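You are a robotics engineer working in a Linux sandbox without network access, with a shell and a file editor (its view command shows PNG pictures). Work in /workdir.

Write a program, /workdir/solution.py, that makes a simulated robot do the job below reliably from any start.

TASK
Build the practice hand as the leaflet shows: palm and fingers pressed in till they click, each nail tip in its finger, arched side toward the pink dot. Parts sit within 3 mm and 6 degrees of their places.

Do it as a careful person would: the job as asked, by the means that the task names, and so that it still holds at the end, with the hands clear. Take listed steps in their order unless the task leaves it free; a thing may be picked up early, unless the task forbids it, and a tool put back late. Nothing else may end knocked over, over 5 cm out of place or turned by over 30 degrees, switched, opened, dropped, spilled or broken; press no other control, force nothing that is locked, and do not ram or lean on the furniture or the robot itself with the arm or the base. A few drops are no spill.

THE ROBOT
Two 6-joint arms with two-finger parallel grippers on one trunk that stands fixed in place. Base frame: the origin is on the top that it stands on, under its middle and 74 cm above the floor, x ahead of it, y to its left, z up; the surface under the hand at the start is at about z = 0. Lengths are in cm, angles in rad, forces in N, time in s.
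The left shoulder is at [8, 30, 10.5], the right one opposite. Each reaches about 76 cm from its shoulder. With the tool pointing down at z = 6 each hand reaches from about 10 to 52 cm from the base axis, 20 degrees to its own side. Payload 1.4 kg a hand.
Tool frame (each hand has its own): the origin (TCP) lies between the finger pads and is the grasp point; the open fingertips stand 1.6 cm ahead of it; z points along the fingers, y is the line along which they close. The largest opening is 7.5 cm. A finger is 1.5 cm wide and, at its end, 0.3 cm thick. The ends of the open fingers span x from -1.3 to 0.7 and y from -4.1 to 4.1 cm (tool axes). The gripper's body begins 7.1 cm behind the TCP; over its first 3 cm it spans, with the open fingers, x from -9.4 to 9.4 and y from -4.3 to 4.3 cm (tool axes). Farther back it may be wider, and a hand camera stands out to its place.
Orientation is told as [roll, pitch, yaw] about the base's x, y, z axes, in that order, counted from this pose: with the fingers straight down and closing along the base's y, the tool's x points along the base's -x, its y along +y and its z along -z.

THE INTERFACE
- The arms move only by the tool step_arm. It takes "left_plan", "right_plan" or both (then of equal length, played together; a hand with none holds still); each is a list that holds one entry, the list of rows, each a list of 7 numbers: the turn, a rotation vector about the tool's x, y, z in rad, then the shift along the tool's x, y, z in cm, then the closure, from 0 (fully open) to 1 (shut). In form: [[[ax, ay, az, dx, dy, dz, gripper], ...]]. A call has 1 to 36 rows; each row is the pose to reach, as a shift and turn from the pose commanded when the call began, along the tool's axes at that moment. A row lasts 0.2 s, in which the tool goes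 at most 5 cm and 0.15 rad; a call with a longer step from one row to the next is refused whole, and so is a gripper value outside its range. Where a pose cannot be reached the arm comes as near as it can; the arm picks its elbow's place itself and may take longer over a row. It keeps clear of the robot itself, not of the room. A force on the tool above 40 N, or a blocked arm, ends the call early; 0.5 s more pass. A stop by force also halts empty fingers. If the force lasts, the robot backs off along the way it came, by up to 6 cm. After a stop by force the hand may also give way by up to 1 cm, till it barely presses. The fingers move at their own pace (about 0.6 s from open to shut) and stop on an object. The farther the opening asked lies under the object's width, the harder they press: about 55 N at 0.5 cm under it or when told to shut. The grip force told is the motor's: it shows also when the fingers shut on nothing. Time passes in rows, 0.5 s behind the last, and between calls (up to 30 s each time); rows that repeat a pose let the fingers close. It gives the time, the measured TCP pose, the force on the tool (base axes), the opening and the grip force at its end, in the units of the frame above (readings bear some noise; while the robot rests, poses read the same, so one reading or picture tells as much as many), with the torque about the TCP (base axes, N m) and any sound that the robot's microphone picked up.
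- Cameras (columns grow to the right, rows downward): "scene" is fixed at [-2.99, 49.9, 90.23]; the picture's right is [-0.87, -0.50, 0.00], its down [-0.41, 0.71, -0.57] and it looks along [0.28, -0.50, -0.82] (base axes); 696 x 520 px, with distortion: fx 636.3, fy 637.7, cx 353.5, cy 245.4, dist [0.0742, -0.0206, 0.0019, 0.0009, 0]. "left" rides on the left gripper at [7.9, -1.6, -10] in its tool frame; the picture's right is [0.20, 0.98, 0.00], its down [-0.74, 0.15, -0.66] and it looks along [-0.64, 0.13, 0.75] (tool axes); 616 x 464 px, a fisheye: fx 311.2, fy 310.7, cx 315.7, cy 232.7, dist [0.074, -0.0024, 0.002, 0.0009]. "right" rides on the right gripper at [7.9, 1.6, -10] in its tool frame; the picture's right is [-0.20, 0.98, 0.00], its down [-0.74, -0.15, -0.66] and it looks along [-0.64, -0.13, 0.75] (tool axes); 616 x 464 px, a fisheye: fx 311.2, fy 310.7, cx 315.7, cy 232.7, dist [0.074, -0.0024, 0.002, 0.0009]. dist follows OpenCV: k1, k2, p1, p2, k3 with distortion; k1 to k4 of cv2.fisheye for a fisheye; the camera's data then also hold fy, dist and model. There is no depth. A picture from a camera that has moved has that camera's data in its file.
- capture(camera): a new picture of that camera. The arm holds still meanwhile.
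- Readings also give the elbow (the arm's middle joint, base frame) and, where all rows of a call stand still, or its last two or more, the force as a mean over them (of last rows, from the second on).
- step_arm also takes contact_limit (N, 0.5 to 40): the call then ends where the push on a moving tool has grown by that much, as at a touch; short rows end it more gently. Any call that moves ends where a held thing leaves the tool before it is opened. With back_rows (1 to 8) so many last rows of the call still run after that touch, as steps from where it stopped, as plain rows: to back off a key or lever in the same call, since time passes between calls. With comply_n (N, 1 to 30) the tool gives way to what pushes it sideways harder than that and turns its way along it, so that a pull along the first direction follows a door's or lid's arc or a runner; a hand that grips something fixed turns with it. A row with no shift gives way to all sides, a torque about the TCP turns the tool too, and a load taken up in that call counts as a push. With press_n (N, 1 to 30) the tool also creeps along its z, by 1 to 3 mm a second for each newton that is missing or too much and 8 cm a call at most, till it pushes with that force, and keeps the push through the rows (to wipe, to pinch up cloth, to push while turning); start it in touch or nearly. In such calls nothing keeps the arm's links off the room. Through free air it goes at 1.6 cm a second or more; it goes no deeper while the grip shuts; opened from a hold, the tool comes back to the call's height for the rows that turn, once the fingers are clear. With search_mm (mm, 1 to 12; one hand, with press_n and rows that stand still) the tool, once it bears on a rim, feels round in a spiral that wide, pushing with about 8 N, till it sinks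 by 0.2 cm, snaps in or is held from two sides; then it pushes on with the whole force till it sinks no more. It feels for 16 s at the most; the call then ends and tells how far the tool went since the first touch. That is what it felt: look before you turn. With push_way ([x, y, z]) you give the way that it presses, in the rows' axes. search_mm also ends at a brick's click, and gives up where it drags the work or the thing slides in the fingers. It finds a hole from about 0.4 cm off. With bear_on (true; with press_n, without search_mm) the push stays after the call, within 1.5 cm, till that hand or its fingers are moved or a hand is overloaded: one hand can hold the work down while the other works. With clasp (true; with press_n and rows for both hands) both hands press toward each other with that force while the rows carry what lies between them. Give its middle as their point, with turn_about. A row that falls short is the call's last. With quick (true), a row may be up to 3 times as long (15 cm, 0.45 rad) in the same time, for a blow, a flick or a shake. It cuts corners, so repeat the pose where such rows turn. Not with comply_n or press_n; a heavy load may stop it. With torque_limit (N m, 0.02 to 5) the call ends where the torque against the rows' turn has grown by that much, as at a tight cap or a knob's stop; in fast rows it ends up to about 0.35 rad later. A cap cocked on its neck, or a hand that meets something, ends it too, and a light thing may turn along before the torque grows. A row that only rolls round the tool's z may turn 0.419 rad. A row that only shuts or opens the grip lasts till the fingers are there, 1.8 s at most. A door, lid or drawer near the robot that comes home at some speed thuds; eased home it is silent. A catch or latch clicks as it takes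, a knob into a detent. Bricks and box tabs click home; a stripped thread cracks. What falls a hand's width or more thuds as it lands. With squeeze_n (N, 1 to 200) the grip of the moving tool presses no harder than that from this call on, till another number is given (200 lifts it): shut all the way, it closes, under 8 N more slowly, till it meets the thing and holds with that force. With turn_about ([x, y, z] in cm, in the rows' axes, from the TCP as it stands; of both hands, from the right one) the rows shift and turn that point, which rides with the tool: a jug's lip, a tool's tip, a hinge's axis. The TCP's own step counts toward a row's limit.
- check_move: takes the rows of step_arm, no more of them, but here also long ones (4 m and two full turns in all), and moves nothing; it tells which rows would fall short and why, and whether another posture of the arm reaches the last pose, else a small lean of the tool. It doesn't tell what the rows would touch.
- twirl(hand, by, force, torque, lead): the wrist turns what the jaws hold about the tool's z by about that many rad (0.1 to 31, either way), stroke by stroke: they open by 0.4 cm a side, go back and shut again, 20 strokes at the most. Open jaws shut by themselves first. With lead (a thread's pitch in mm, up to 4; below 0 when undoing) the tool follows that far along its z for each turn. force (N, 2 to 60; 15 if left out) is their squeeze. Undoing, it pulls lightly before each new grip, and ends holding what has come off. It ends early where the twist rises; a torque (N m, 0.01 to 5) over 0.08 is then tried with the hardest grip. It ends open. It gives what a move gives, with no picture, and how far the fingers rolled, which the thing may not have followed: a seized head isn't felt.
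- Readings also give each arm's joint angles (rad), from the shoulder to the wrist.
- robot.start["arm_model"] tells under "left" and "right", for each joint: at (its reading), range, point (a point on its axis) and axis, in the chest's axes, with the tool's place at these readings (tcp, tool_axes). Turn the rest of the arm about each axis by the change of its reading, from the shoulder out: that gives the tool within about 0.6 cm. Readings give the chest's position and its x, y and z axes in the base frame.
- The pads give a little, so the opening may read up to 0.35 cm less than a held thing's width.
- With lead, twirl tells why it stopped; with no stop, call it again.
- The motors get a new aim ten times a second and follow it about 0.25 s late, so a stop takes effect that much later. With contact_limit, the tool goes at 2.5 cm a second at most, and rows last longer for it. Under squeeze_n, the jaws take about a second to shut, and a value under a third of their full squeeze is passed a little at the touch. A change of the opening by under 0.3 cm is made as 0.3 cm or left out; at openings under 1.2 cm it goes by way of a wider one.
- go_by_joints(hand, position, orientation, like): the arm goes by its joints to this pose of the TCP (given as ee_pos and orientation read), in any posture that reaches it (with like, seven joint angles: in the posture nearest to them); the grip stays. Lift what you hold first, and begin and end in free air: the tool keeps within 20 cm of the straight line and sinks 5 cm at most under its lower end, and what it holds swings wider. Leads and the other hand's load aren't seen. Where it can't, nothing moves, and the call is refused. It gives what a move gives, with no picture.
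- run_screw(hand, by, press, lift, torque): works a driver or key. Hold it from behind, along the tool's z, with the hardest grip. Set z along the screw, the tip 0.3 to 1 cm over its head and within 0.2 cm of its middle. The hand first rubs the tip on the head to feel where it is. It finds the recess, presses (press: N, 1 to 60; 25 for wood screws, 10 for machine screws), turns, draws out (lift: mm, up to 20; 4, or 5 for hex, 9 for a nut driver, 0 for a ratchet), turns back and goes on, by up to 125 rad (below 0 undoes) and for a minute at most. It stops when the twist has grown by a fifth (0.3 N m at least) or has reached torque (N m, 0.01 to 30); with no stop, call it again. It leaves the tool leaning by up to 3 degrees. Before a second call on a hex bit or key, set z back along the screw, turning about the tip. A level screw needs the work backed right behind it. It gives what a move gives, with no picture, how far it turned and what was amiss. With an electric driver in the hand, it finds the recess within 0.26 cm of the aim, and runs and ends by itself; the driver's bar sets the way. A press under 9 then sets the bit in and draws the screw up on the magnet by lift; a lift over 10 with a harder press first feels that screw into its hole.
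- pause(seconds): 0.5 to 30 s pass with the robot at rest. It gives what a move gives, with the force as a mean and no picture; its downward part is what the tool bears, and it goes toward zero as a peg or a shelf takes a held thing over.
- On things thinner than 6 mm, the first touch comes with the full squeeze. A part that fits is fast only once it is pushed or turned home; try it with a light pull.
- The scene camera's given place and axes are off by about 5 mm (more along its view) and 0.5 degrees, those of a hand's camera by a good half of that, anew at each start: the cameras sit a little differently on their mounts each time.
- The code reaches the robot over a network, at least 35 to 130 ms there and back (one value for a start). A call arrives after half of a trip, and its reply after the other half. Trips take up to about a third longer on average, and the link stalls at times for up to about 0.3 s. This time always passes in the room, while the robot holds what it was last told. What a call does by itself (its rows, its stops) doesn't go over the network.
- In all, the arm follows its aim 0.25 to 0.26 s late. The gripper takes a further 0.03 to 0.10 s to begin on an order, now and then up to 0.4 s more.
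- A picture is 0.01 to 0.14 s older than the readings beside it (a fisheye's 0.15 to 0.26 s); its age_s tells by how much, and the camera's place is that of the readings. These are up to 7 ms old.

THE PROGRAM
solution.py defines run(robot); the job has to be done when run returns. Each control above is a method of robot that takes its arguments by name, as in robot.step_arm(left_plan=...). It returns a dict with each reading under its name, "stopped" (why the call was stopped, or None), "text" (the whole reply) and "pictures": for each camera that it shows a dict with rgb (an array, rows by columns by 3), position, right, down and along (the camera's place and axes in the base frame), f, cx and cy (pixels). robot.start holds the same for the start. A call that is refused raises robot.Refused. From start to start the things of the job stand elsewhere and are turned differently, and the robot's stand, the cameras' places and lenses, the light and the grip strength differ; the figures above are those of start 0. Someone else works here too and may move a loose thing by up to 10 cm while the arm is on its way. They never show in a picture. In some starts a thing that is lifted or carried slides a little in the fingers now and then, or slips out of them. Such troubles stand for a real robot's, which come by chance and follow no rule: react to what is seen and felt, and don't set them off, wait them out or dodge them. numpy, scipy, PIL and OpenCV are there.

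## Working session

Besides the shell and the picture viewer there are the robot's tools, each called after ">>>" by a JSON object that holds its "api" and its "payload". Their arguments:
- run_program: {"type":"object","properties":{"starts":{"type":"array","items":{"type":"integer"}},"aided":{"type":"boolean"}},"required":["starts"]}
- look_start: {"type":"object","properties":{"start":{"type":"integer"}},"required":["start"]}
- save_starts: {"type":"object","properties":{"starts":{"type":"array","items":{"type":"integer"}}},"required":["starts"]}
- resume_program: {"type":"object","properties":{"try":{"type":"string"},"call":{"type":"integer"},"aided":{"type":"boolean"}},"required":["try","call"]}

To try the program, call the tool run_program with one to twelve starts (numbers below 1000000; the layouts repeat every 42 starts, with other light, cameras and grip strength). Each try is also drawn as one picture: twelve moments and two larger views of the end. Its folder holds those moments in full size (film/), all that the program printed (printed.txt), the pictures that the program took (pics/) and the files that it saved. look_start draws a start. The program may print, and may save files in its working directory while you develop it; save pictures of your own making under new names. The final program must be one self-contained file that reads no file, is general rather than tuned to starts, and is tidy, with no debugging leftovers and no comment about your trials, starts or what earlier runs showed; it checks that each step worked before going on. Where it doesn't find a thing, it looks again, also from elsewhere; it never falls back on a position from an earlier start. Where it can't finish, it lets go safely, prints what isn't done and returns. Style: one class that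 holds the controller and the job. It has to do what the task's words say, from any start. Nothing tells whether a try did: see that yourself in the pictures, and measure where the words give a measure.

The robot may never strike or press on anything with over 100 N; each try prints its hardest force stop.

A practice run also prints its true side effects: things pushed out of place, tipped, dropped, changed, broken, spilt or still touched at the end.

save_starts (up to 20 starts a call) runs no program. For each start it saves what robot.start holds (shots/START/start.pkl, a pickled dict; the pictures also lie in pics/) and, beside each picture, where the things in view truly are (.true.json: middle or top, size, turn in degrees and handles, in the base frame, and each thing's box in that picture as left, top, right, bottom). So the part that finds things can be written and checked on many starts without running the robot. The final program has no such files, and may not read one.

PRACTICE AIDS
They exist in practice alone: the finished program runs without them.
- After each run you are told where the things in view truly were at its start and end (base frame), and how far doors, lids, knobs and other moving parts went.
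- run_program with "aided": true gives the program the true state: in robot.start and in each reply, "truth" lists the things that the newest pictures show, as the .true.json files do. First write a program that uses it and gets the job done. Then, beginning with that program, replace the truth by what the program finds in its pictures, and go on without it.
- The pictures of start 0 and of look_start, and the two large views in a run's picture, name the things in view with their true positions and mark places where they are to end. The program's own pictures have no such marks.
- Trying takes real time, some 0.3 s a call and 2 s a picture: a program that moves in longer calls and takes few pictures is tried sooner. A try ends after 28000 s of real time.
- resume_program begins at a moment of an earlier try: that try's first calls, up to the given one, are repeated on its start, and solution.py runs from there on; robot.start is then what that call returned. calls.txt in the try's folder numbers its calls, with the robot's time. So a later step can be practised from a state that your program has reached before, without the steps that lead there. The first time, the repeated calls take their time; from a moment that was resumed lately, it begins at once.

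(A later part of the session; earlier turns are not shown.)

```bash
cd /workdir/dev; cat p10_geometry.py p20_shapes.py p22_space.py p25_parts.py
```

```text
import re
from types import SimpleNamespace

import cv2
import numpy as np
from scipy.spatial.distance import cdist
from scipy.spatial.transform import Rotation

# ---------------------------------------------------------------- geometry
# Lengths are in cm. Poses are 4 x 4 matrices; most helpers take stacks of them.


def turn(axis, angle):
    """Rotation about the x, y or z axis (0, 1 or 2)."""
    angle = np.asarray(angle, float)
    i, j = (axis + 1) % 3, (axis + 2) % 3
    R = np.zeros(angle.shape + (3, 3))
    R[..., axis, axis] = 1
    R[..., i, i] = R[..., j, j] = np.cos(angle)
    R[..., j, i] = np.sin(angle)
    R[..., i, j] = -np.sin(angle)
    return R


def rx(angle):
    return turn(0, angle)


def ry(angle):
    return turn(1, angle)


def rz(angle):
    return turn(2, angle)


def rexp(vector):
    return Rotation.from_rotvec(vector).as_matrix()


def rlog(R):
    return Rotation.from_matrix(R).as_rotvec()


def pose(R=None, p=(0, 0, 0)):
    R = np.eye(3) if R is None else np.asarray(R)
    p = np.asarray(p, float)
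    T = np.zeros(np.broadcast_shapes(R.shape[:-2], p.shape[:-1]) + (4, 4))
    T[..., :3, :3], T[..., :3, 3], T[..., 3, 3] = R, p, 1
    return T


def shift(x, y, z):
    return pose(None, (x, y, z))


def inv(T):
    R = np.swapaxes(T[..., :3, :3], -1, -2)
    return pose(R, -(R @ T[..., :3, 3:])[..., 0])


def app(T, points):
    """Points (one, or rows of them) carried by a pose or by a stack of poses."""
    points = np.asarray(points, float)
    if points.ndim == 1:
        return T[..., :3, :3] @ points + T[..., :3, 3]
    return points @ np.swapaxes(T[..., :3, :3], -1, -2) + T[..., None, :3, 3]


def twist(T):
    return np.concatenate([T[..., :3, 3], rlog(T[..., :3, :3])], -1)


def nudge(x):
    return pose(rexp(x[..., 3:]), x[..., :3])


def adjoint(T):
    """Carries a small motion (shift, turn) from the frame T into its parent frame."""
    R = T[:3, :3]
    return np.block([[R, np.cross(T[:3, 3], R.T).T], [np.zeros((3, 3)), R]])


def norm(v):
    return np.linalg.norm(v, axis=-1)


def unit(v):
    v = np.asarray(v, float)
    return v / (norm(v)[..., None] + 1e-12)


def wrap(angle):
    return (angle + np.pi) % (2 * np.pi) - np.pi


def grid(*axes):
    """Every combination of the given values, as one flat array for each axis."""
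    return [a.ravel() for a in np.meshgrid(*axes, indexing="ij")]


# ---------------------------------------------------------------- the arms
# Joints here: base yaw, shoulder, elbow, wrist pitch, wrist yaw, wrist roll.

SIDE = {"left": 1, "right": -1}
OTHER = {"left": "right", "right": "left"}
LOW = np.array([-2.5, -1.53, 0.55, -1.53, -1.53, -2.05])
HIGH = np.array([2.5, 2.05, 3.05, 1.53, 1.53, 2.05])
STIFFNESS = np.array([80.0, 80, 80, 10, 10, 10])  # N m / rad
FLANGE = np.array([[0.0, 0, 1], [0, 1, 0], [-1, 0, 0]])
DOWN = np.diag([-1.0, 1, -1])
WRIST_TO_TCP = np.array([4.4, 0, 16.63])
FULL_OPENING = 7.5


def shoulder(hand):
    return np.array([6, 30 * SIDE[hand], 10.5])


def chain(hand, q):
    """The tool's pose, and a point and the axis of each joint."""
    q = np.moveaxis(np.asarray(q, float), -1, 0)
    R1 = rz(q[0])
    base = shoulder(hand) + 0 * R1[..., 0]
    upper = base + 2 * R1[..., 0]
    elbow = upper + 26.4 * (R1 @ ry(q[1]))[..., 2]
    pitch = elbow + R1 @ ry(q[1] + q[2] - np.pi / 2) @ [24.5, 0, 6]
    R4 = R1 @ ry(q[1] + q[2] + q[3] - np.pi / 2)
    wrist = pitch + 7.4 * R4[..., 0]
    R = R4 @ rz(q[4]) @ rx(q[5]) @ FLANGE
    points = np.stack([base, upper, elbow, pitch, wrist, wrist], -2)
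    axes = np.stack([R1[..., 2], R1[..., 1], R1[..., 1], R1[..., 1], R4[..., 2], R[..., 2]], -2)
    return pose(R, wrist + R @ WRIST_TO_TCP), points, axes


def fk(hand, q):
    return chain(hand, q)[0]


def jacobian(hand, q, point):
    """Speed of a point on the tool and the tool's spin, for each joint (6 x 6)."""
    _, points, axes = chain(hand, q)
    return np.vstack([np.cross(axes, point - points).T, axes.T])


def ik(hand, T):
    """Joint angles for a tool pose; out of reach, the elbow lies beyond its range."""
    R = T[..., :3, :3]
    w = np.moveaxis(T[..., :3, 3] - R @ WRIST_TO_TCP - shoulder(hand), -1, 0)
    yaw = np.arctan2(w[1], w[0])
    M = rz(-yaw) @ R @ FLANGE.T
    slope = np.arctan2(-M[..., 2, 0], M[..., 0, 0])
    x, z = np.hypot(w[0], w[1]) - 2 - 7.4 * np.cos(slope), w[2] + 7.4 * np.sin(slope)
    fore = np.hypot(24.5, 6)
    c = (x * x + z * z - 26.4 ** 2 - fore ** 2) / (2 * 26.4 * fore)
    bend = np.arccos(np.clip(c, -1, 1))
    q2 = np.arctan2(x, z) - np.arctan2(fore * np.sin(bend), 26.4 + fore * np.cos(bend))
    q3 = bend + np.arctan2(6, 24.5)
    return np.stack([yaw, q2, q3, wrap(slope + np.pi / 2 - q2 - q3),
                     np.arcsin(np.clip(M[..., 1, 0], -1, 1)), np.arctan2(-M[..., 1, 2], M[..., 1, 1])], -1)


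def margin(q):
    """How far the joints stay from their ends (rad)."""
    return np.minimum(q - LOW, HIGH - q).min(-1)


def weight_torque(hand, q):
    """Rough torque of the arm's own weight on each joint (N m)."""
    T, p, axes = chain(hand, q)
    z = T[..., :3, 2]
    links = [((p[..., 1, :] + p[..., 2, :]) / 2, 1.3), ((p[..., 2, :] + p[..., 3, :]) / 2, 0.9),
             (p[..., 4, :], 0.45), (p[..., 4, :] + 3 * z, 0.35), (p[..., 4, :] + 9 * z, 0.6)]
    torque = 0
    for last, (centre, mass) in enumerate(links, 1):
        moment = np.cross(centre[..., None, :] - p, [0, 0, -0.0981 * mass])
        torque = torque + (moment * axes).sum(-1) * (np.arange(6) <= last)
    return torque


def nominal_mount(hand):
    """A hand camera's pose in its tool frame."""
    s = SIDE[hand]
    axes = [[0.2034 * s, 0.9791, 0], [-0.738, 0.1533 * s, -0.6572], [-0.6435, 0.1337 * s, 0.7537]]
    return pose(rexp(rlog(np.transpose(axes))), [7.9, -1.62 * s, -10])


# ---------------------------------------------------------------- cameras


def project(pic, points):
    """Pixels of points that are given in the camera's frame."""
    d, (x, y, z) = pic["dist"], np.moveaxis(np.asarray(points, float), -1, 0)
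    if pic["model"] == "fisheye":
        r = np.hypot(x, y) + 1e-9
        t = np.arctan2(r, z)
        s = t * t
        k = t * (1 + s * (d[0] + s * (d[1] + s * (d[2] + s * d[3])))) / r
        u, v = x * k, y * k
    else:
        a, b = x / np.maximum(z, 0.1), y / np.maximum(z, 0.1)
        s = np.minimum(a * a + b * b, 2)
        k = 1 + s * (d[0] + s * (d[1] + s * d[4]))
        u = a * k + 2 * d[2] * a * b + d[3] * (s + 2 * a * a)
        v = b * k + 2 * d[3] * a * b + d[2] * (s + 2 * b * b)
    return np.stack([u * pic["f"] + pic["cx"], v * pic["fy"] + pic["cy"]], -1)


def rays(pic, pixels):
    """Unit rays through pixels, in the camera's frame."""
    d, (u, v) = pic["dist"], np.moveaxis(np.asarray(pixels, float), -1, 0)
    a, b = (u - pic["cx"]) / pic["f"], (v - pic["cy"]) / pic["fy"]
    if pic["model"] == "fisheye":
        t = r = np.hypot(a, b) + 1e-12
        for _ in range(8):
            s = t * t
            t = r / (1 + s * (d[0] + s * (d[1] + s * (d[2] + s * d[3]))))
        return np.stack([a / r * np.sin(t), b / r * np.sin(t), np.cos(t)], -1)
    x, y = a, b
    for _ in range(6):
        s = x * x + y * y
        k = 1 + s * (d[0] + s * (d[1] + s * d[4]))
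        x, y = ((a - 2 * d[2] * x * y - d[3] * (s + 2 * x * x)) / k,
                (b - 2 * d[3] * x * y - d[2] * (s + 2 * y * y)) / k)
    return unit(np.stack([x, y, np.ones_like(x)], -1))


def in_picture(pic, pixels, border=4):
    height, width = pic["rgb"].shape[:2]
    inside = (pixels > border).all(-1) & (pixels < [width - 1 - border, height - 1 - border]).all(-1)
    if pic["model"] == "fisheye":
        inside &= norm(pixels - [pic["cx"], pic["cy"]]) < 1.15 * pic["f"] - border
    return inside



# ---------------------------------------------------------------- surfaces
# Tones are log colour ratios (red to green, yellow to blue), with grey at zero.

(GREY, TABLE, SKIN, WOOD, GOLD, PINK, RED, PURPLE, YELLOW, TEAL, BLUE), UNSEEN = range(11), -1
TONES = np.array([[0, 0], [-0.13, 0.01], [0.29, 0.31], [0.22, 0.45], [0.27, 0.85], [0.9, 0.1],
                  [1.1, 0.75], [0.36, -0.44], [0.13, 1.1], [-0.6, -0.28], [-0.31, -0.7]])


def surface(corners, faces, tone, crease=0.7):
    """Triangles with their normals and edges; an edge is sharp where it bends by over `crease`."""
    corners, faces = np.asarray(corners, float), np.asarray(faces)
    a, b, c = np.moveaxis(corners[faces], 1, 0)
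    normals = unit(np.cross(b - a, c - a))
    edges = np.sort(np.stack([faces, np.roll(faces, -1, 1)], -1).reshape(-1, 2), 1)
    keys = edges @ [len(corners), 1]
    first = np.unique(keys, return_index=True)[1]
    last = len(keys) - 1 - np.unique(keys[::-1], return_index=True)[1]
    sharp = (first == last) | ((normals[first // 3] * normals[last // 3]).sum(1) < np.cos(crease))
    return SimpleNamespace(corners=corners, faces=faces, normals=normals, edges=edges[first],
                           sides=np.c_[first, last] // 3, sharp=sharp, tones=np.full(len(first), tone))


def loft(rings, tone, crease=0.7):
    """A closed skin over a row of rings."""
    rings = np.asarray(rings, float)
    m, n = rings.shape[:2]
    k, l = np.arange(n), (np.arange(n) + 1) % n
    i, j = ((np.arange(m - 1)[:, None] * n + x).ravel() for x in (k, l))
    cap, top = np.full(n, m * n), (m - 1) * n
    faces = np.vstack([np.c_[i, j, j + n], np.c_[i, j + n, i + n], np.c_[cap, l, k], np.c_[cap + 1, k + top, l + top]])
    corners = np.vstack([rings.reshape(-1, 3), rings[0].mean(0), rings[-1].mean(0)])
    return surface(corners, faces if np.linalg.det(corners[faces]).sum() > 0 else faces[:, ::-1], tone, crease)


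def patch(ring, tone, up=True):
    """A mark or the mouth of a hole, seen from one side only."""
    k = np.arange(len(ring))
    faces = np.c_[np.full(len(k), len(k)), k, np.roll(k, -1)]
    return surface(np.vstack([ring, np.mean(ring, 0)]), faces if up else faces[:, ::-1], tone)


def oval(a, b, z, x=0.0, y=0.0, count=32, power=2.0):
    t = np.arange(count) * 2 * np.pi / count
    r = (abs(np.cos(t)) ** power + abs(np.sin(t)) ** power) ** (-1 / power)
    return np.c_[x + a * r * np.cos(t), y + b * r * np.sin(t), np.full(count, float(z))]


def rect(a, b, z, x=0.0, y=0.0):
    return np.array([[x + a, y + b, z], [x - a, y + b, z], [x - a, y - b, z], [x + a, y - b, z]], float)


def rounded(a, b, radius, z):
    ring = oval(radius, radius, z, count=12)
    corners = rect(a - radius, b - radius, 0)
    return np.vstack([corner + ring[np.arange(3 * k, 3 * k + 4) % 12] for k, corner in enumerate(corners)])


def join(*meshes):
    corners = np.cumsum([0] + [len(m.corners) for m in meshes])
    faces = np.cumsum([0] + [len(m.faces) for m in meshes])
    starts = {"faces": corners, "edges": corners, "sides": faces}
    return SimpleNamespace(**{
        key: np.concatenate([vars(m)[key] + starts[key][k] if key in starts else vars(m)[key]
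                             for k, m in enumerate(meshes)]) for key in vars(meshes[0])})


def moved(mesh, T):
    return SimpleNamespace(**dict(vars(mesh), corners=app(T, mesh.corners), normals=mesh.normals @ T[:3, :3].T))


def jaw_mesh(side):
    levels = ((1.463, -0.586, -0.015, 0.269), (-1.194, -2.93, 0.103, 0.75), (-5.0, -6.284, 0.273, 2.344),
              (-7.0, -8.3, 0.35, 2.8))
    mesh = loft([[[0.69, side * inner, z], [0.69, side * outer, z], [x, side * (inner + 0.3), z], [x, side * inner, z]]
                 for z, x, inner, outer in levels], GREY, np.pi)
    mesh.tones[mesh.corners[mesh.edges, 2].min(1) < -5.01] = UNSEEN
    return mesh


JAWS = {side: jaw_mesh(side) for side in (-1, 1)}
GRIPPER_BODY = loft([rect(5, 5.5, -6.1, -4), rect(5, 5.5, -12, -4)], UNSEEN)


def gripper_mesh(opening):
    return join(*[moved(JAWS[side], shift(0, side * opening / 2, 0)) for side in JAWS], GRIPPER_BODY)

# ---------------------------------------------------------------- free space
# The robot and what it holds are balls (rows of x, y, z, radius); the room is prisms.


def prism(half, centre=(0, 0, 0), radius=0.0, R=None):
    """A box whose upright edges are rounded."""
    return SimpleNamespace(T=pose(R, centre), half=np.array(half, float), radius=radius)


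def placed(prisms, T):
    return [SimpleNamespace(T=T @ s.T, half=s.half, radius=s.radius) for s in prisms]


def distance(solid, points):
    p = abs((points - solid.T[:3, 3]) @ solid.T[:3, :3]) - solid.half
    x, y, z = p[..., 0] + solid.radius, p[..., 1] + solid.radius, p[..., 2]
    flat = np.hypot(np.maximum(x, 0), np.maximum(y, 0)) + np.minimum(np.maximum(x, y), 0) - solid.radius
    return np.hypot(np.maximum(flat, 0), np.maximum(z, 0)) + np.minimum(np.maximum(flat, z), 0)


def filled(prisms):
    """Balls that roughly fill the given prisms."""
    balls = []
    for s in prisms:
        r = s.half.min()
        axes = [np.linspace(r - h, h - r, 1 + int(np.ceil(1.5 * (h - r) / max(r, 0.4)))) for h in s.half]
        points = app(s.T, np.stack(grid(*axes), -1))
        balls.append(np.c_[points, np.maximum(-distance(s, points), 0.1)])
    return np.vstack(balls)


def carried(T, balls):
    points = app(T, balls[:, :3])
    return np.concatenate([points, np.broadcast_to(balls[:, 3:], points.shape[:-1] + (1,))], -1)


def jaw_balls(opening):
    balls = []
    for z, low, inner, outer, count in ((1.3, -0.7, 0, 0.3, 3), (0.5, -1.45, 0, 0.45, 3),
                                        (-0.4, -2.2, 0.05, 0.6, 4), (-1.4, -3.1, 0.1, 0.85, 4),
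                                        (-2.8, -4.3, 0.2, 1.4, 4), (-4.4, -5.8, 0.25, 2.1, 4),
                                        (-6.4, -8.8, 0.3, 2.8, 4)):
        r = (outer - inner) / 2
        balls += [[x, side * (opening / 2 + inner + r), z, r]
                  for x in np.linspace(low + r, 0.7 - r, count) for side in (-1, 1)]
    return np.array(balls)


def gripper_balls(hand, *openings):
    body = [[x, y, -8.7, 2.4] for x in (-7, -4.3, -1.4) for y in (-3, 0, 3)]
    motor = [[-4.4, 0, -12.5, 3.6], [-4.4, 0, -16.6, 4.0]]
    camera = [[x, -0.2 * x * SIDE[hand], z, r] for x, z, r in ((1, -14, 1.5), (4.5, -12.7, 1.5), (8.2, -10.9, 2))]
    return np.vstack([*map(jaw_balls, openings), body, motor, camera])


def link_balls(hand, q):
    _, p, axes = chain(hand, q)
    upper, elbow, pitch, wrist = (p[..., k, :] for k in (1, 2, 3, 4))
    along, side = unit(pitch - elbow), axes[..., 2, :]
    crook = elbow + 1.4 * along + 5.8 * np.cross(along, side)
    fork = elbow + 4.5 * along + 3.8 * np.cross(along, side)
    centres = ([upper + (elbow - upper) * t for t in (0, 0.2, 0.4, 0.6, 0.8, 1)] + [fork - 3.2 * side, fork + 3.2 * side]
               + [crook + (pitch - crook) * t for t in (0.05, 0.25, 0.45, 0.65, 0.83, 1)]
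               + [wrist + 5.5 * axes[..., 4, :], (pitch + wrist) / 2 + 4 * axes[..., 4, :]])
    radii = [6, 4.5, 4, 4, 4.5, 5.4, 4.8, 4.8, 4.5, 4.2, 4.2, 4, 4, 4.6, 4.3, 3.3]
    centres = np.stack(centres, -2)
    return np.concatenate([centres, np.broadcast_to(np.c_[radii], centres.shape[:-1] + (1,))], -1)


def gap_to_prisms(balls, prisms, far=6.0):
    """The least gap for each set of balls, told exactly where it is under `far`."""
    flat = balls.reshape(-1, 4)
    gaps = np.full(len(flat), far)
    low = flat[:, 2] - flat[:, 3]
    for s in prisms:
        extent = abs(s.T[:3, :3]) @ s.half + far
        k = np.flatnonzero(low < s.T[2, 3] + extent[2])
        k = k[(abs(flat[k, :2] - s.T[:2, 3]) - flat[k, 3:] < extent[:2]).all(1)]
        gaps[k] = np.minimum(gaps[k], distance(s, flat[k, :3]) - flat[k, 3])
    return gaps.reshape(balls.shape[:-1]).min(-1)


def gap_to_balls(balls, others, far=6.0):
    flat = balls.reshape(-1, 4)
    gaps = np.full(len(flat), far)
    for ball in others:
        k = np.flatnonzero(abs(flat[:, 1] - ball[1]) - flat[:, 3] < ball[3] + far)
        gaps[k] = np.minimum(gaps[k], norm(flat[k, :3] - ball[:3]) - flat[k, 3] - ball[3])
    return gaps.reshape(balls.shape[:-1]).min(-1)


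def gap_to_table(balls):
    return (balls[..., 2] - balls[..., 3]).min(-1)


FIXTURES = [prism((5.5, 5.5, 4.5), (0, 0, 4.5), 5.5),
            prism((2.5, 2.5, 50), (-15, 0, 53), 2.5, ry(-0.31)),
            *[prism((4.2, 10.5, 0.9), (6, y, 0.9)) for y in (-30, 30)],
            *[prism((4.5, 4.5, 4), (6, y, 4), 4) for y in (-30, 30)],
            prism((100, 10, 100), (40, -63, 50)), prism((10, 100, 100), (88, 0, 50))]


LOW_THINGS, LEAFLET_ZONE = prism((30, 60, 5), (46, 0, 5)), prism((20, 60, 15), (66, 0, 6), 0, ry(0.47))
CORNER_WALLS = [prism((10, 100, 100), rz(yaw) @ [74, 0, 50], 0, rz(yaw)) for yaw in (-np.pi / 4, np.pi / 4)]
BACK_WALL = prism((100, 10, 100), (0, 52, 50))  # as seen from the stand
OPEN_TABLE = np.array([33.0, 0, 0])
NOBODY = np.zeros((0, 4))
JAW_BALLS, BODY_BALLS, LINK_BALLS = len(jaw_balls(0)), len(gripper_balls("left")), len(link_balls("left", LOW))


def between(a, b, step=0.05):
    """Joint angles along the straight way from a to b, without a."""
    count = max(int(np.ceil(abs(b - a).max() / step)), 1)
    return a + (b - a) * np.arange(1, count + 1)[:, None] / count


def find_route(start, goal, room, likely, rng, wanted=2.3):
    """Corners of a way through joint space; room(q) tells the gap that postures leave."""
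    ends = np.array([start, goal])
    at_ends = np.minimum(room(ends), wanted) - 0.25

    def free(a, b):
        q = between(a, b, 0.04)
        need = np.minimum(at_ends + 6 * abs(q[:, None] - ends).max(-1), wanted).min(-1)
        return (room(q[::4]) >= need[::4]).all() and (room(q) >= need).all()

    if free(start, goal):
        return [goal]
    weights = np.array([1, 1, 1, 0.5, 0.5, 0.3])
    trees = [[(start, [])], [(goal, [])]]
    for attempt, spread in enumerate((0.0, 0.2, 0.35, 0.5, 0.7) + (0.15, 0.3, 0.5) * 4):
        seeds = np.array([q for q, _ in min(trees, key=len)]) if attempt > 4 else np.vstack([likely, ends, ends.mean(0)])
        vias = likely if spread == 0 else (
            seeds[rng.integers(len(seeds), size=150)] + rng.normal(0, spread, (150, 6)) * [0.6, 0.6, 0.6, 1, 1, 1])
        vias = np.clip(vias, LOW + 0.05, HIGH - 0.05)
        vias = vias[room(vias) >= wanted]
        for via in (vias if attempt > 4 else vias[np.argsort(norm((vias[:, None] - ends) * weights).sum(1))])[:16]:
            ways = []
            for tree in trees:
                near = sorted(tree[1:], key=lambda knot: norm((knot[0] - via) * weights))[:2]
                way = next((path + [via] for q, path in tree[:1] + near if free(q, via)), None)
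                if way:
                    tree.append((via, way))
                    ways.append(way)
            if len(ways) == 2:
                return ways[0] + ways[1][-2::-1] + [goal]
    return None


# ---------------------------------------------------------------- the parts
# A part's frame is the one it has in the built hand: z up from where it bears on the part below, -y
# toward the pink dot, the thumb at -x.

X, Y, Z = np.eye(3)
JAW_CORNERS = np.array([[0.69, 0, 1.46], [-0.59, 0, 1.46], [-2.93, 0, -1.19]])
DISC_TOP, POST_TOP, PEG, NAIL_BED, SLOT_Y, SLOT_DEPTH = 1.38, 7.5, 1.2, 1.4, -0.315, 0.9
HOVER = 0.5
NAIL_TONES = {"yellow": YELLOW, "teal": TEAL, "red": RED, "blue": BLUE, "purple": PURPLE}


def grips(point, down, closings, tilts, width, play, pad=0.85, reach=None, cost=0.0, squeeze=200):
    """Ways to hold a part.

    The jaws come along `down`, tilted about their closing line, and take the point `pad` ahead of the
    TCP. With `reach`, they go just that far beyond the point. They are opened by `play` more than `width`.
    """
    found, middle = [], np.array([0.05, 0, pad])
    for closing in closings:
        for tilt in np.radians(tilts):
            R = np.c_[np.cross(closing, down), closing, down] @ ry(tilt)
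            ahead = ((JAW_CORNERS - middle) @ R.T @ down).max()
            if reach is None or ahead < 1.35:
                at = point - R @ middle + (0 if reach is None else reach - ahead) * down
                found.append(SimpleNamespace(T=pose(R, at), width=width, opening=min(width + play, FULL_OPENING),
                                             point=np.array(point, float), cost=cost, squeeze=squeeze))
    return found


def pushes(point, along):
    """Ways to bring shut jaws just over a point, with a level edge of theirs that runs about `along`."""
    edges = [(rx(tilt), (0.05, 0.27 * np.sign(tilt), 1.46)) for tilt in np.radians(range(-50, 51, 10))]
    edges.append((ry(0.848), (-1.2, 0, 0.77)))
    found = []
    for yaw in np.radians(range(0, 360, 15)):
        for R, contact in edges:
            R = rz(yaw) @ DOWN @ R
            found.append(SimpleNamespace(T=pose(R, point + HOVER * Z - R @ contact), width=0.0, opening=0.0,
                                         point=np.array(point, float), cost=3 * (rz(yaw)[:, 1] @ along) ** 2))
    return found


def kind(mesh, prisms, tone=GREY, holds=(), rests=(np.eye(4),), turns=(np.eye(4),), top=(0, 0, 0), along=Y):
    """A shape with the ways to hold it, the ways it can lie on the table and the turns that leave it alike."""
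    return SimpleNamespace(mesh=mesh, prisms=prisms, balls=filled(prisms), tone=tone, holds=holds, rests=rests,
                           turns=turns, pushes=holds and pushes(top, along))


def stand_kind():
    disc = loft([oval(r, r, z, count=64) for r, z in ((6.2, 0), (6.2, 1.2), (6.05, 1.35))], GREY, np.pi)
    post = loft([rect(0.8, 0.5, 1.2), rect(0.8, 0.5, POST_TOP - 0.2), rect(0.6, 0.3, POST_TOP)], GREY, np.pi)
    return kind(join(disc, post, patch(oval(0.82, 0.82, 1.37, 0, -4.42), PINK)),
                [prism((6.2, 6.2, 0.68), (0, 0, 0.68), 6.2), prism((0.8, 0.5, 3.1), (0, 0, 4.4))])


def leaflet_kind():
    lean = rx(-0.47)
    return kind(moved(loft([rect(21, 0.1, 0), rect(21, 0.1, 29.7)], GREY), pose(lean)),
                [prism((21, 2, 14), lean @ [0, 1.8, 16], 0, lean), prism((21, 2, 2), (0, 2, 2)),
                 prism((21, 4, 12), (0, 16, 12))])


def rack_kind(a, b, top, hole, places):
    holes = [patch(rect(*hole, top + 0.01, x), WOOD) for x in places]
    return kind(join(loft([rounded(a, b, 0.4, 0), rounded(a, b, 0.4, top)], WOOD), *holes),
                [prism((a, b, top / 2), (0, 0, top / 2), 0.4)], WOOD)


def ring_kind(a, b, height, tone):
    mesh = join(loft([oval(a, b, 0, count=40), oval(a, b, height, count=40)], tone),
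                patch(rect(0.84, 0.54, height + 0.01), tone), patch(rect(0.84, 0.54, -0.01), tone, False))
    over = pose(rx(np.pi), (0, 0, height))
    holds = grips(0.3 * height * Z, -Z, (Y, -Y), range(-45, 46, 15), 2 * b, 2.0, reach=0.08)
    holds += grips(0.3 * height * Z, -Z, (X, -X), range(-45, 46, 15), 2 * a, 2.0, reach=0.08, cost=0.8)
    holds += [SimpleNamespace(**dict(vars(hold), T=over @ hold.T, point=app(over, hold.point))) for hold in holds]
    rests = [np.eye(4)]
    if height > 2:
        rests.append(pose(rx(np.pi / 2), (0, 0, b)))
        for side in (Y, -Y):
            holds += grips(height / 2 * Z + 1.2 * side, -side, (Z, -Z), (-30, 0, 30), height, 2.0, cost=1.0)
    return kind(mesh, [prism((a, b, height / 2), (0, 0, height / 2), b)], tone, holds, rests,
                [turned @ pose(rz(yaw)) for turned in (np.eye(4), over) for yaw in (0, np.pi)], (1.9, 0, height))


def palm_kind():
    body = ((0, 2.8, 2, 2), (0.8, 2.99, 1.935, 2.13), (1.8, 3.53, 1.845, 2.4), (3, 3.98, 1.78, 2.62),
            (4.2, 4.29, 1.675, 2.95), (5.5, 4.43, 1.58, 3.2), (6.8, 4.52, 1.465, 3.63), (8, 4.385, 1.105, 4))
    stub = ((0.55, -2.33, 0.6, 0.75), (1.3, -3.26, 1.41, 1.36), (2, -4.315, 1.36, 1.5), (2.7, -5.225, 1.385, 1.4),
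            (3.4, -5.66, 1.3, 1.29), (4.2, -6, 1.125, 1.115))
    mesh = join(loft([oval(a, b, z, power=power) for z, a, b, power in body], SKIN),
                loft([oval(a, b, z, x, count=20) for z, x, a, b in stub], SKIN, 1.0),
                *[patch(rect(0.477, 0.374, z + 0.01, x), SKIN) for x, z in ((-6, 4.2), (-3.3, 8), (-1.1, 8), (1.1, 8), (3.3, 8))],
                patch(rect(0.826, 0.526, -0.01), SKIN, False))
    prisms = [prism((3.2, 1.9, 1), (0, 0, 1), 1.8), prism((4.2, 1.75, 1.5), (0, 0, 3.5), 1.4),
              prism((4.5, 1.5, 1.5), (0, 0, 6.5), 0.9), prism((1, 1.4, 1.6), (-4.5, 0, 2.2), 0.9, ry(-0.9)),
              prism((1.2, 1.2, 0.6), (-5.9, 0, 3.6), 1.2)]
    holds = grips((0, 0, 6.2), -Z, (Y, -Y), range(-60, 61, 15), 3.0, 2.4, pad=0.3)
    inward, _, across = ry(0.2).T
    holds += grips((-5, 0, 4.9), inward, (across, -across), range(-90, 91, 10), 6.55, 1.0, 0.75, 0.7, squeeze=35)
    return kind(mesh, prisms, SKIN, holds, [pose(rx(side * 1.655), (0, 0, 2.02)) for side in (1, -1)] + [np.eye(4)],
                top=(0, 0, 8))


def digit_kind(length, lean=0.0):
    """A finger; the thumb's tip stands `lean` to the side of its peg."""
    ledge = length - NAIL_BED

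    def bow(z):
        return lean * np.sin(np.pi / 2 * min(z / (0.8 * ledge), 1))

    levels = ((0, 0.8), (0.017, 0.925), (0.22, 0.868), (0.44, 0.888), (0.555, 0.928), (0.68, 0.876), (0.85, 0.895), (1, 0.875))
    rings = [oval(r, r, share * ledge, bow(share * ledge), count=24) for share, r in levels]
    for z, r in ((0.01, 0.875), (0.42, 0.885), (0.77, 0.838), (1.09, 0.672), (1.3, 0.415), (1.4, 0.15)):
        rings.append(np.maximum(oval(r, r, ledge + z, lean, count=24), [-9, -0.115, 0]))
    peg = loft([rect(0.33, 0.24, -PEG), rect(0.45, 0.358, 0.13 - PEG), rect(0.45, 0.358, 0)], GREY, np.pi)
    mesh = join(loft(rings, SKIN, 0.95), peg, patch(rect(0.635, 0.19, ledge + 0.02, lean, SLOT_Y), SKIN))
    prisms = [prism((0.45, 0.36, 0.6), (0, 0, -0.6)), prism((0.9, 0.9, 1), (bow(1), 0, 1), 0.9),
              prism((0.9, 0.9, ledge / 2 - 1), (lean, 0, ledge / 2 + 1), 0.9),
              prism((0.7, 0.45, 0.6), (lean, 0.35, ledge + 0.6), 0.4)]
    around = rz(np.radians(range(0, 360, 15)))[:, :, 1]
    holds = []
    for pad, cost in ((0.5, 0.0), (1.0, 0.3)):
        holds += grips((lean, 0, ledge - 0.9), -Z, around, range(-90, 91, 15), 1.8, 1.5, pad, cost=cost)
    bent = ry(np.arctan(bow(1.5) - bow(0.5)))
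    holds += grips((bow(1), 0, 1), bent @ Z, around @ bent.T, (-90, -75, -60, -45, 45, 60, 75, 90), 1.8, 1.5, 1.0, cost=0.8)
    for closing, width in ((X, 0.9), (Y, 0.72)):
        holds += grips((0, 0, -0.75), Z, (closing, -closing), range(-90, 46, 15), width, 1.8, 1.05, reach=0.45)
    rolls = (0.18, np.pi - 0.18, np.pi / 2) if lean else np.arange(8) * np.pi / 4
    rests = [pose(rx(np.pi / 2 - (0.062 if lean else 0)) @ rz(roll), (0, 0, 0.92)) for roll in rolls]
    digit = kind(mesh, prisms, SKIN, holds, rests, top=(lean, 0.1, length))
    digit.slot = shift(lean, SLOT_Y, ledge - SLOT_DEPTH)
    return digit


def nail_kind(tone):
    u = np.linspace(-1, 1, 7)
    rings = [np.vstack([np.c_[half * u, arch * u * u - 0.16, z + 0 * u], np.c_[half * u, arch * u * u - 0.14, z + 0 * u][::-1]])
             for z, half, arch in ((0, 0.595, 0.3), (1.6, 0.585, 0.3), (2.3, 0.54, 0.3), (2.9, 0.465, 0.28), (3.52, 0.36, 0.23))]
    holds = grips((0, 0, 3.0), -Z, (Y, -Y), range(-90, 61, 5), 0.32, 1.3, reach=0.55)
    holds += grips((0, 0.1, 2.9), -Z, (X, -X), range(-90, 61, 10), 1.0, 0.9, reach=0.55, cost=3.0)
    holds += grips((0, 0, 0.5), Z, (Y, -Y), range(-60, 46, 15), 0.32, 1.3, reach=0.55, cost=1.0)
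    for side in (Y, -Y):
        holds += grips((0, 0, 0.8), side, (X, -X), (0,), 1.2, 1.5, reach=0.08, cost=1.0)
    return kind(loft(rings, tone, 1.0), [prism((0.6, 0.16, 1.75), (0, 0, 1.75))], tone, holds,
                [pose(rx(side * np.pi / 2), (0, 0, 0.16)) for side in (1, -1)], top=(0, 0, 3.52))


MEDIUM = digit_kind(7.1)
KINDS = {"stand": stand_kind(), "leaflet": leaflet_kind(),
         "finger rack": rack_kind(10.8, 2.4, 1.8, (0.52, 0.42), np.arange(-2, 3) * 4.2),
         "tip rack": rack_kind(8.8, 2.0, 1.33, (0.66, 0.22), np.arange(-2, 3) * 3.4),
         "cuff": ring_kind(3.18, 2.38, 1.0, GOLD), "wrist piece": ring_kind(2.82, 2.01, 3.0, SKIN), "palm": palm_kind(),
         "index finger": MEDIUM, "middle finger": digit_kind(8.2), "ring finger": MEDIUM,
         "thumb": digit_kind(5.6, -1.1), "short finger": digit_kind(5.6),
         **{colour + " nail": nail_kind(tone) for colour, tone in NAIL_TONES.items()}}


def seat(base, T, depth, clicks=False, aside=-Y, lean=0.0):
    """Where a part goes on its base, how far it slides in, from which side it is brought there, and how
    far it leans on a wall that guides it."""
    return SimpleNamespace(base=base, T=T, depth=depth, clicks=clicks, aside=aside, lean=lean)


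def post_seat(z, clicks=False):
    return seat("stand", shift(0, 0, DISC_TOP + z), POST_TOP - DISC_TOP - z, clicks)


# The leaflet's steps; within a step the order is free.
STEPS = [{"cuff": post_seat(0)}, {"wrist piece": post_seat(1)}, {"palm": post_seat(4, True)},
         {name + " finger": seat("palm", shift(x, 0, 8), PEG, True, X)
          for name, x in (("index", -3.3), ("middle", -1.1), ("ring", 1.1))},
         {"thumb": seat("palm", shift(-6, 0, 4.2), PEG, True),
          "short finger": seat("palm", shift(3.3, 0, 8), PEG, True, X)},
         {colour + " nail": seat(digit, KINDS[digit].slot, SLOT_DEPTH, lean=0.12)
          for colour, digit in (("red", "thumb"), ("purple", "index finger"), ("yellow", "middle finger"),
                                ("teal", "ring finger"), ("blue", "short finger"))}]
SEATS = {name: place for step in STEPS for name, place in step.items()}
RACKED = {**{name + " finger": ("finger rack", shift(x, 0, 1.8)) for name, x in (("index", -4.2), ("ring", 4.2), ("middle", 8.4))},
          **{colour + " nail": ("tip rack", shift(3.4 * (k - 2), 0, 0.42)) for k, colour in enumerate(NAIL_TONES)}}
IN_SEAT = [0.04, 0.04, 0.02, 0.02, 0.02, 0.03]
```

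```bash
cd /workdir/dev; cat p30_vision.py p35_search.py p55_look.py
```

```text
# ---------------------------------------------------------------- fitting shapes to pictures

OPPONENT = np.array([[0.3, 0.5, 0.2], [1.6, -1.6, 0], [0.5, 0.5, -1.0]], np.float32)


def chroma(rgb):
    r, g, b = np.moveaxis(np.log(np.maximum(rgb, 0) + 4), -1, 0)
    return np.stack([r - g, (r + g) / 2 - b], -1)


def likeness(rgb, tones):
    """How well colours go with tones, from 0 to 1; lenient, for light and shade."""
    want = TONES[tones]
    return 1 / (1 + (norm(chroma(rgb) - want) / (0.13 + 0.35 * norm(want))) ** 4)


def sample(image, pixels):
    xy = np.asarray(pixels, np.float32)
    return cv2.remap(image, xy[..., 0], xy[..., 1], cv2.INTER_CUBIC, borderMode=cv2.BORDER_REPLICATE)


def subset(points, keep):
    return SimpleNamespace(**{key: value[keep] for key, value in vars(points).items()})


def outline(pic, mesh, T, gap):
    """Points, `gap` pixels apart, on the outline and the creases of a mesh at T in the camera's frame."""
    corners = app(T, mesh.corners)
    front = (((mesh.normals @ T[:3, :3].T) * corners[mesh.faces[:, 0]]).sum(1) < 0)[mesh.sides]
    rim = front[:, 0] != front[:, 1]
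    edge = np.flatnonzero((rim | (mesh.sharp & front[:, 0])) & (mesh.tones != UNSEEN))
    ends = corners[mesh.edges[edge]]
    lengths = norm(np.diff(project(pic, ends), axis=1))[:, 0] * (ends[..., 2].min(1) > 1)
    marks = np.r_[0, np.cumsum(lengths)]
    gap = max(gap, marks[-1] / 450)
    at = np.arange(gap / 2, marks[-1], gap)
    k = np.searchsorted(marks, at) - 1
    share, edge, a, b = ((at - marks[k]) / lengths[k])[:, None], edge[k], ends[k, 0], ends[k, 1]
    point = a + (b - a) * share
    pixel = project(pic, point)
    normal = unit(project(pic, point + 0.01 * unit(b - a)) - pixel)[:, ::-1] * [1, -1]
    face = corners[mesh.faces[np.where(front[edge, 0], *mesh.sides[edge].T)]].mean(1)
    normal *= -np.sign(((project(pic, point + 0.01 * unit(face - point)) - pixel) * normal).sum(1))[:, None]
    points = SimpleNamespace(point=point, local=app(inv(T), point), pixel=pixel, normal=normal, edge=edge,
                             share=share, tone=mesh.tones[edge], rim=rim[edge])
    return subset(points, in_picture(pic, pixel))


def depth(directions, mesh, T):
    """The distance along unit rays to a mesh; infinite where they miss it."""
    corners, result = app(T, mesh.corners), np.full(len(directions), np.inf)
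    middle = (corners.max(0) + corners.min(0)) / 2
    beyond = middle @ middle - norm(corners - middle).max() ** 2
    near = np.flatnonzero(directions @ middle > np.sqrt(beyond)) if beyond > 0 else np.arange(len(directions))
    if len(near):
        normals, faces = mesh.normals @ T[:3, :3].T, corners[mesh.faces]
        offsets = (normals * faces[:, 0]).sum(1)
        normals, faces, offsets = normals[offsets < 0], faces[offsets < 0], offsets[offsets < 0]
        walls, d = np.cross(faces, np.roll(faces, -1, 1)).astype(np.float32), directions[near].astype(np.float32)
        i, j = np.nonzero((d @ walls[:, 0].T <= 0) & (d @ walls[:, 1].T <= 0) & (d @ walls[:, 2].T <= 0))
        np.minimum.at(result, near[i], offsets[j] / np.minimum((d[i] * normals[j]).sum(1), -1e-9))
    return result


def behind_balls(points, balls):
    """Which points are hidden from the origin; both may come in stacks."""
    along = unit(points) @ np.swapaxes(balls[..., :3], -1, -2)
    clear = (norm(balls[..., :3]) ** 2 - balls[..., 3] ** 2)[..., None, :]
    return ((along > 0) & (along < norm(points)[..., None]) & (along ** 2 > clear)).any(-1)


def seen_outline(item, gap=3.0):
    """The outline of an item, without what other things hide or nearly hide."""
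    pic = item.pic
    points = outline(pic, item.mesh, item.T, gap)
    if len(points.point):
        points = subset(points, depth(unit(points.point), item.mesh, item.T) > norm(points.point) - 0.1)
        points = subset(points, ~behind_balls(points.point, pic["balls"]))
    beside = rays(pic, np.vstack([points.pixel + side * points.normal for side in (-2.5, 2.5)]))
    nearest = np.full(len(beside), np.inf)
    for other in pic["items"]:
        if other is not item:
            nearest = np.minimum(nearest, depth(beside, other.mesh, other.T))
    return subset(points, nearest.reshape(2, -1).min(0) > norm(points.point) - 0.3)


def edge_worth(points, inner, outer, contrast, plain):
    """How much steps of colour look like the edges that are expected at these points."""
    tone, rim = points.tone[:, None], points.rim[:, None]
    inside, outside = likeness(inner, tone), likeness(outer, tone)
    fits = np.where(rim, inside * (1 - 0.6 * outside * (tone != GREY)), np.maximum(inside, outside))
    return contrast ** 2 / (contrast ** 2 + plain ** 2) * (0.1 + 0.9 * fits)


def find_edges(pic, points, reach):
    """Adds to each point the four best steps of colour across its line: offsets in pixels, and worth."""
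    steps = np.arange(-reach - 2, reach + 2.01, 0.5)
    line = points.pixel[:, None] + steps[:, None] * points.normal[:, None]
    along = (points.normal[:, ::-1] * [-1, 1])[:, None]
    profile = sum(sample(pic["soft"], line + k * along) for k in (-1, 0, 1)) / 3
    colours, at = profile @ OPPONENT.T, (steps[3:] + steps[:-3])[1:-1] / 2
    rise = norm(colours[:, 3:] - colours[:, :-3])
    contrast = (rise / ((colours[:, 3:, 0] + colours[:, :-3, 0]) / 2 + 25))[:, 1:-1]
    contrast *= (rise[:, 1:-1] > rise[:, :-2]) & (rise[:, 1:-1] >= rise[:, 2:])
    i, k = np.arange(len(rise))[:, None], np.argsort(-contrast * np.exp(-0.5 * (at / reach) ** 2), axis=1)[:, :4]
    a, b, c = rise[i, k], rise[i, k + 1], rise[i, k + 2]
    points.offsets = at[k] + 0.25 * np.clip((a - c) / np.minimum(a - 2 * b + c, -1e-6), -2, 2)
    worth = edge_worth(points, profile[i, np.maximum(k - 2, 0)], profile[i, np.minimum(k + 7, len(steps) - 1)],
                       contrast[i, k], 0.05)
    points.worth = worth * np.sqrt(contrast[i, k] / (contrast[i, k].max(1, keepdims=True) + 1e-6))


def pixel_rates(pic, T, local):
    """Where points of a body appear, and how fast they move there with a small motion of the body."""
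    point = app(T, local)
    pixel = project(pic, point)
    rates = np.stack([project(pic, point + 1e-3 * axis) - pixel for axis in T[:3, :3].T], -1) * 1e3
    return pixel, np.concatenate([rates, np.cross(local[:, None], rates)], -1)


def misfit(item, sigma):
    """For each point: how far off its edge lies, how sure that is, and the rates for the item's motion."""
    points = item.points
    pixel, rates = pixel_rates(item.pic, item.T, points.local)
    offsets = points.offsets - ((pixel - points.pixel) * points.normal).sum(1)[:, None]
    odds = points.worth * np.exp(-0.5 * (offsets / sigma) ** 2)
    total = odds.sum(1)
    return ((odds ** 2 * offsets).sum(1) / ((odds ** 2).sum(1) + 1e-12), total / (total + 0.15),
            np.einsum("ni,nij->nj", points.normal, rates))


def best_shift(item, points, spread):
    """The shift in the picture, within a 2 x 2 covariance, that lays an outline best on edges."""
    reach = min(3 * np.sqrt(np.linalg.eigvalsh(spread)[1]), 60)
    step = max(1.5, reach / 16)
    shifts = np.stack(grid(*[np.arange(-(reach // step), reach // step + 1) * step] * 2), -1)
    far = ((shifts @ np.linalg.inv(spread)) * shifts).sum(1)
    shifts, far = shifts[far < 10], far[far < 10]
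    points = subset(points, slice(None, None, 1 + len(points.point) // 100))
    inner, outer = (sample(item.pic["soft"], (points.pixel + side * points.normal)[:, None] + shifts)
                    for side in (-0.5 - step, 0.5 + step))
    contrast = norm((inner - outer) @ OPPONENT.T) / ((inner + outer) @ OPPONENT[0] / 2 + 25)
    return shifts[np.argmax(edge_worth(points, inner, outer, contrast, 0.12).mean(0) - 0.008 * far)]


def fit_items(items, expected, spread):
    """Moves items onto the edges in their pictures.

    Their motions (six numbers each) are known beforehand as a mean and a covariance. Gives the
    fitted motions and the weight that the pictures lend them; each item gets a score from 0 to 1.
    """
    starts, motions, size = [item.T for item in items], np.zeros(len(expected)), len(expected)
    slots = [slice(k, k + 6) for k in range(0, size, 6)]

    def carry():
        for item, start, slot in zip(items, starts, slots):
            item.T = start @ nudge(motions[slot])

    unsure, reach = spread.copy(), 2.0
    for item, slot in zip(items, slots):
        points = seen_outline(item, 4.0)
        if len(points.point) < 12:
            continue
        rates = pixel_rates(item.pic, item.T, points.local)[1]
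        mean = rates.mean(0)
        blur = mean @ unsure[slot, slot] @ mean.T + 0.5 * np.eye(2)
        if np.trace(blur) > 2.5 ** 2:
            gain = unsure[:, slot] @ mean.T @ np.linalg.inv(blur + np.eye(2))
            motions += gain @ best_shift(item, points, blur)
            unsure -= gain @ mean @ unsure[slot]
            carry()
        reach = max(reach, 2.5 * np.sqrt(np.einsum("nij,jk,nik->", rates, unsure[slot, slot], rates) / len(rates)))
    for reach in [r for r in (12, 6) if r < 1.7 * reach] + [3, 2]:
        for item in items:
            item.points = seen_outline(item, 4.0 if reach > 2 else 2.5)
            if len(item.points.point):
                find_edges(item.pic, item.points, reach)
        for sigma in np.geomspace(reach / 2, max(reach / 6, 0.6), 4):
            weight, pull = np.zeros((size, size)), np.zeros(size)
            for item, slot in zip(items, slots):
                if len(item.points.point):
                    off, sure, rates = misfit(item, sigma)
                    rates = np.c_[rates, item.points.rim]
                    weighted = rates.T * sure / (1.5 * sigma) ** 2
                    H, b = weighted @ rates, weighted @ off
                    swell = H[:6, 6] / (H[6, 6] + 1 / 0.25 ** 2)
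                    weight[slot, slot], pull[slot] = H[:6, :6] - np.outer(swell, H[6, :6]), b[:6] - swell * b[6]
            motions = expected + spread @ np.linalg.solve(np.eye(size) + weight @ spread,
                                                          pull + weight @ (motions - expected))
            carry()
    for item in items:
        item.count = len(item.points.point)
        item.score = misfit(item, 0.8)[1].mean() if item.count else 0.0
    return motions, weight


# ---------------------------------------------------------------- searching pictures
# A picture is laid flat on the table, and the shadow that a shape would cast from the camera is slid over it.

CELL = 1 / 3
TABLE_X, TABLE_Y = np.arange(-2, 76, CELL), np.arange(-51, 58, CELL)


def greenness(rgb):
    red, yellow = np.moveaxis(chroma(rgb), -1, 0)
    return np.clip((-red - 0.035) / 0.05, 0, 1) * (abs(yellow) < 0.25)


def evidence(rgb, tone):
    """Up to 1 where colours speak for a thing of a tone, and -1 where they show the bare table."""
    green = greenness(rgb)
    if tone == GREY:
        return np.clip((90 - rgb.mean(-1)) / 20, 0, 1) * (norm(chroma(rgb)) < 0.25) * (1 - green) - green
    nearest = norm(chroma(rgb)[..., None, :] - TONES).argmin(-1) == tone
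    like = likeness(rgb, tone) * (0.6 + 0.4 * nearest)
    return like - green * (1 - like)


def cloud(mesh, tone):
    """Points all over the faces of a mesh that have a tone."""
    rng, faces = np.random.default_rng(0), mesh.corners[mesh.faces[np.unique(mesh.sides[mesh.tones == tone])]]
    areas = norm(np.cross(faces[:, 1] - faces[:, 0], faces[:, 2] - faces[:, 0])) / 2
    k = rng.choice(len(faces), int(22 * areas.sum()), p=areas / areas.sum())
    return np.einsum("ni,nij->nj", rng.dirichlet([1, 1, 1], len(k)), faces[k])


def shadow_score(signs, points, eye, seed, reach):
    """Slides the shadow of points, set about a cell, over a map of evidence: the best score and cell."""
    points = points + [TABLE_X[seed[0]], TABLE_Y[seed[1]], 0]
    flat = eye[:2] + (points[:, :2] - eye[:2]) * eye[2] / np.maximum(eye[2] - points[:, 2:], 3)
    cells = np.rint((flat - [TABLE_X[0], TABLE_Y[0]]) / CELL).astype(int)
    low, size = cells.min(0) - 4, np.ptp(cells, axis=0) + 9
    shadow = np.zeros(size, np.float32)
    shadow[tuple((cells - low).T)] = 1
    shadow = cv2.morphologyEx(shadow, cv2.MORPH_CLOSE, np.ones((3, 3)))
    band = cv2.dilate(shadow, np.ones((7, 7))) - cv2.dilate(shadow, np.ones((3, 3)))
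    shadow = cv2.blur(shadow, (3, 3)) * shadow
    window = cv2.warpAffine(signs, np.c_[np.eye(2), reach - low[::-1]], (size[::-1] + 2 * reach).tolist())
    scores = (cv2.matchTemplate(window, shadow, cv2.TM_CCORR) / shadow.sum()
              - 0.7 * cv2.matchTemplate(np.maximum(window, 0), band, cv2.TM_CCORR) / band.sum())
    return scores.max(), seed + np.unravel_index(scores.argmax(), scores.shape) - reach


def candidates(signs, kind, eye):
    """Scores and poses at which a thing may lie, by a map of evidence."""
    points = cloud(kind.mesh, kind.tone)
    middle, size = points.mean(0), np.ptp(points, axis=0).max()
    mass = cv2.GaussianBlur(np.maximum(signs, 0), (0, 0), size / 5 / CELL)
    least, yaws, found = 0.15 * len(points) / 22 / size ** 2, np.radians(range(0, 360, 10)), []
    for _ in range(7):
        seed = np.array(np.unravel_index(mass.argmax(), mass.shape))
        if mass.max() < least:
            break
        cv2.circle(mass, seed[::-1].tolist(), int(0.6 * size / CELL), 0, -1)
        for rest in kind.rests:
            poses = pose(rz(yaws)) @ shift(*-app(rest, middle)[:2], 0) @ rest
            tried = [shadow_score(signs, app(T, points), eye, seed, int((2 + 0.3 * size) / CELL)) for T in poses]
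            scores = np.array([score for score, _ in tried])
            peaks = np.flatnonzero(scores >= np.max([np.roll(scores, k) for k in range(-4, 5)], 0))
            found += [(scores[k], shift(*(tried[k][1] * CELL + [TABLE_X[0], TABLE_Y[0]]), 0) @ poses[k]) for k in peaks]
            if scores.max() < 0.2:
                break
    best = max([score for score, _ in found], default=0)
    return sorted([find for find in found if find[0] > max(0.35, best - 0.2)], key=lambda find: -find[0])[:32]

    # ------------------------------------------------------------ looking

    def balance(self, pic):
        """Sets a camera's white from the green of the table."""
        x, y = grid(np.arange(5.0, 55), np.arange(-45.0, 55))
        pixels = project(pic, app(inv(self.where(self.cameras[pic["name"]])), np.c_[x, y, 0 * x]))
        colours = sample(cv2.blur(pic["rgb"].astype(np.float32), (5, 5)), pixels[None, in_picture(pic, pixels)])[0]
        colours = colours[colours[:, 1] > 0.6 * np.percentile(colours[:, 1], 90)]
        redness = chroma(colours)[:, 0]
        table = np.median(colours[redness < np.percentile(redness, 10) + 0.06], 0)
        red, yellow = TONES[TABLE]
        self.gains[pic["name"]] = (124 * np.exp([red, 0, red / 2 - yellow]) - 4) / table

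    def calibrate_cameras(self):
        """Finds how each hand's camera sits from its own jaws, at two openings."""
        for closure in (0.5, 0.0):
            for arm in self.arms.values():
                arm.closure = closure
            self.play({hand: [arm.aim] * 5 for hand, arm in self.arms.items()})
            for hand, arm in self.arms.items():
                pic = self.capture(hand)
                for _ in range(2):
                    self.accept(self.match([pic], [arm]))

    def share_seen(self, arm, eyes, points, hiding):
        """For camera poses, the share of the points that neither the gripper nor the given balls hide."""
        local, pic = app(inv(eyes), points), self.lenses[arm.name]
        seen = in_picture(pic, project(pic, local), 20) & ~behind_balls(local, carried(inv(eyes), hiding))
        for opening in (arm.opening - 0.8, arm.opening + 0.8):
            ahead = depth(unit(local).reshape(-1, 3), gripper_mesh(opening), inv(self.cameras[arm.name].T))
            seen &= ahead.reshape(seen.shape) > norm(local)
        return seen.mean(-1)

    def viewpoints(self, arm, points, reach, dips, ignore=(), partner=None, count=4000):
        """Free postures whose camera looks at some points: joints, camera poses and the share seen."""
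        heading, dip, roll, far, x, y = self.rng.uniform([-np.pi, dips[0], -np.pi, reach[0], -0.15, -0.25],
                                                         [np.pi, dips[1], np.pi, reach[1], 0.5, 0.25], (count, 6)).T
        R = rz(heading) @ ry(dip + np.pi / 2) @ rz(roll)
        eyes = pose(R @ rx(-x) @ ry(y), points.mean(0) - far[:, None] * R[:, :, 2])
        q = self.joints_for(arm, eyes @ inv(self.cameras[arm.name].T))
        k = np.flatnonzero(margin(q) > 0.08)[:400]
        k = k[self.room(arm, q[k], partner=None if partner is None else np.vstack(partner)) > 2.5][:150] if len(k) else k
        if not len(k):
            return q[k], eyes[k], far[k]
        other = self.other(arm)
        hiding = [carried(self.where(t), t.kind.balls) for t in self.found() if not any(t is i for i in ignore)]
        hiding = np.vstack(hiding + [self.arm_balls(other, other.q) if partner is None else partner[1]])
        hiding = hiding[norm(hiding[:, :3] - points.mean(0)) < reach[1] + 4]
        return q[k], eyes[k], self.share_seen(arm, eyes[k], points, hiding)

    def settle(self):
        self.read(self.robot.pause(seconds=0.6))

    def watch(self, arm, points, reach, dips, ignore=(), partner=None, prefer=None):
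        """Takes an arm's camera to where it sees some points well; prefer(ways) rates the sides to look from."""
        q, eyes, share = self.viewpoints(arm, points, reach, dips, ignore, partner, 8000)
        ways = eyes[:, :3, 3] - points.mean(0)
        merit = 3 * share - 0.06 * norm(ways) - 0.1 * norm(q - arm.q) + (prefer(unit(ways)) if prefer else 0)
        for k in np.argsort(-merit)[:4]:
            if share[k] > 0.5:
                way = self.route(arm, q[k])
                if way is not None:
                    return self.follow({arm.name: way})
        return False

    @staticmethod
    def quality(fit, *bodies):
        """How well the outlines of bodies lie on edges, from 0 to 1; a short outline counts for less."""
        items = [item for item in fit.items if any(item.body is body for body in bodies)]
        return sum(item.score * item.count for item in items) / (6 + sum(item.count for item in items))

    def recognise(self, pics, body, about, doubt, wider=()):
        """Takes in what pictures show of a body and those about it.

        It may have moved as far as `doubt` says; the `wider` doubts are tried if that doesn't fit well.
        """
        self.snapshot(pics, body, about, doubt)  # DEV
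        spread, T, best = self.spread, body.T, None
        for attempt, doubt in enumerate([0.03 * doubt] + 5 * [doubt] + list(wider)):
            self.spread = spread.copy()
            self.loosen(body, doubt)
            if attempt > 1:
                guess = self.rng.multivariate_normal(np.zeros(6), doubt)
                body.T = best.T @ nudge(best.fit.change[body.slot] + 0.3 * guess) if attempt % 3 == 2 else T @ nudge(guess)
            fit = self.match(pics, [body, *about])
            merit = self.quality(fit, body) - 0.03 * (attempt > 0)
            if best is None or merit > best.merit:
                best = SimpleNamespace(merit=merit, fit=fit, spread=self.spread, T=body.T)
            if best.merit > 0.62 and (attempt > 0 or fit.strain < 30):
                break
        self.spread, body.T = best.spread, best.T
        self.seen(pics, best.fit, body, attempt)  # DEV
        if best.merit < 0.42:
            self.spread, body.T = spread, T
            return False
        self.accept(best.fit)
        self.fit = best.fit
        return True

    def shows(self, body):
        """Whether the latest pictures leave it open that a body is where it is thought to be."""
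        items = [item for item in self.fit.items if item.body is body]
        return sum(item.count for item in items) < 40 or self.quality(self.fit, body) > 0.3

    def study(self, arms, body, about, doubt, wider=()):
        self.settle()
        return self.recognise([self.capture(arm.name) for arm in arms], body, about, doubt, wider)

    def family(self, body):
        """The things that belong with a body: all that stands on the same thing on the table."""
        while body.parent is not None and not self.is_arm(body.parent):
            body = body.parent
        return [thing for thing in self.found() if self.rides_on(thing, body)]
```

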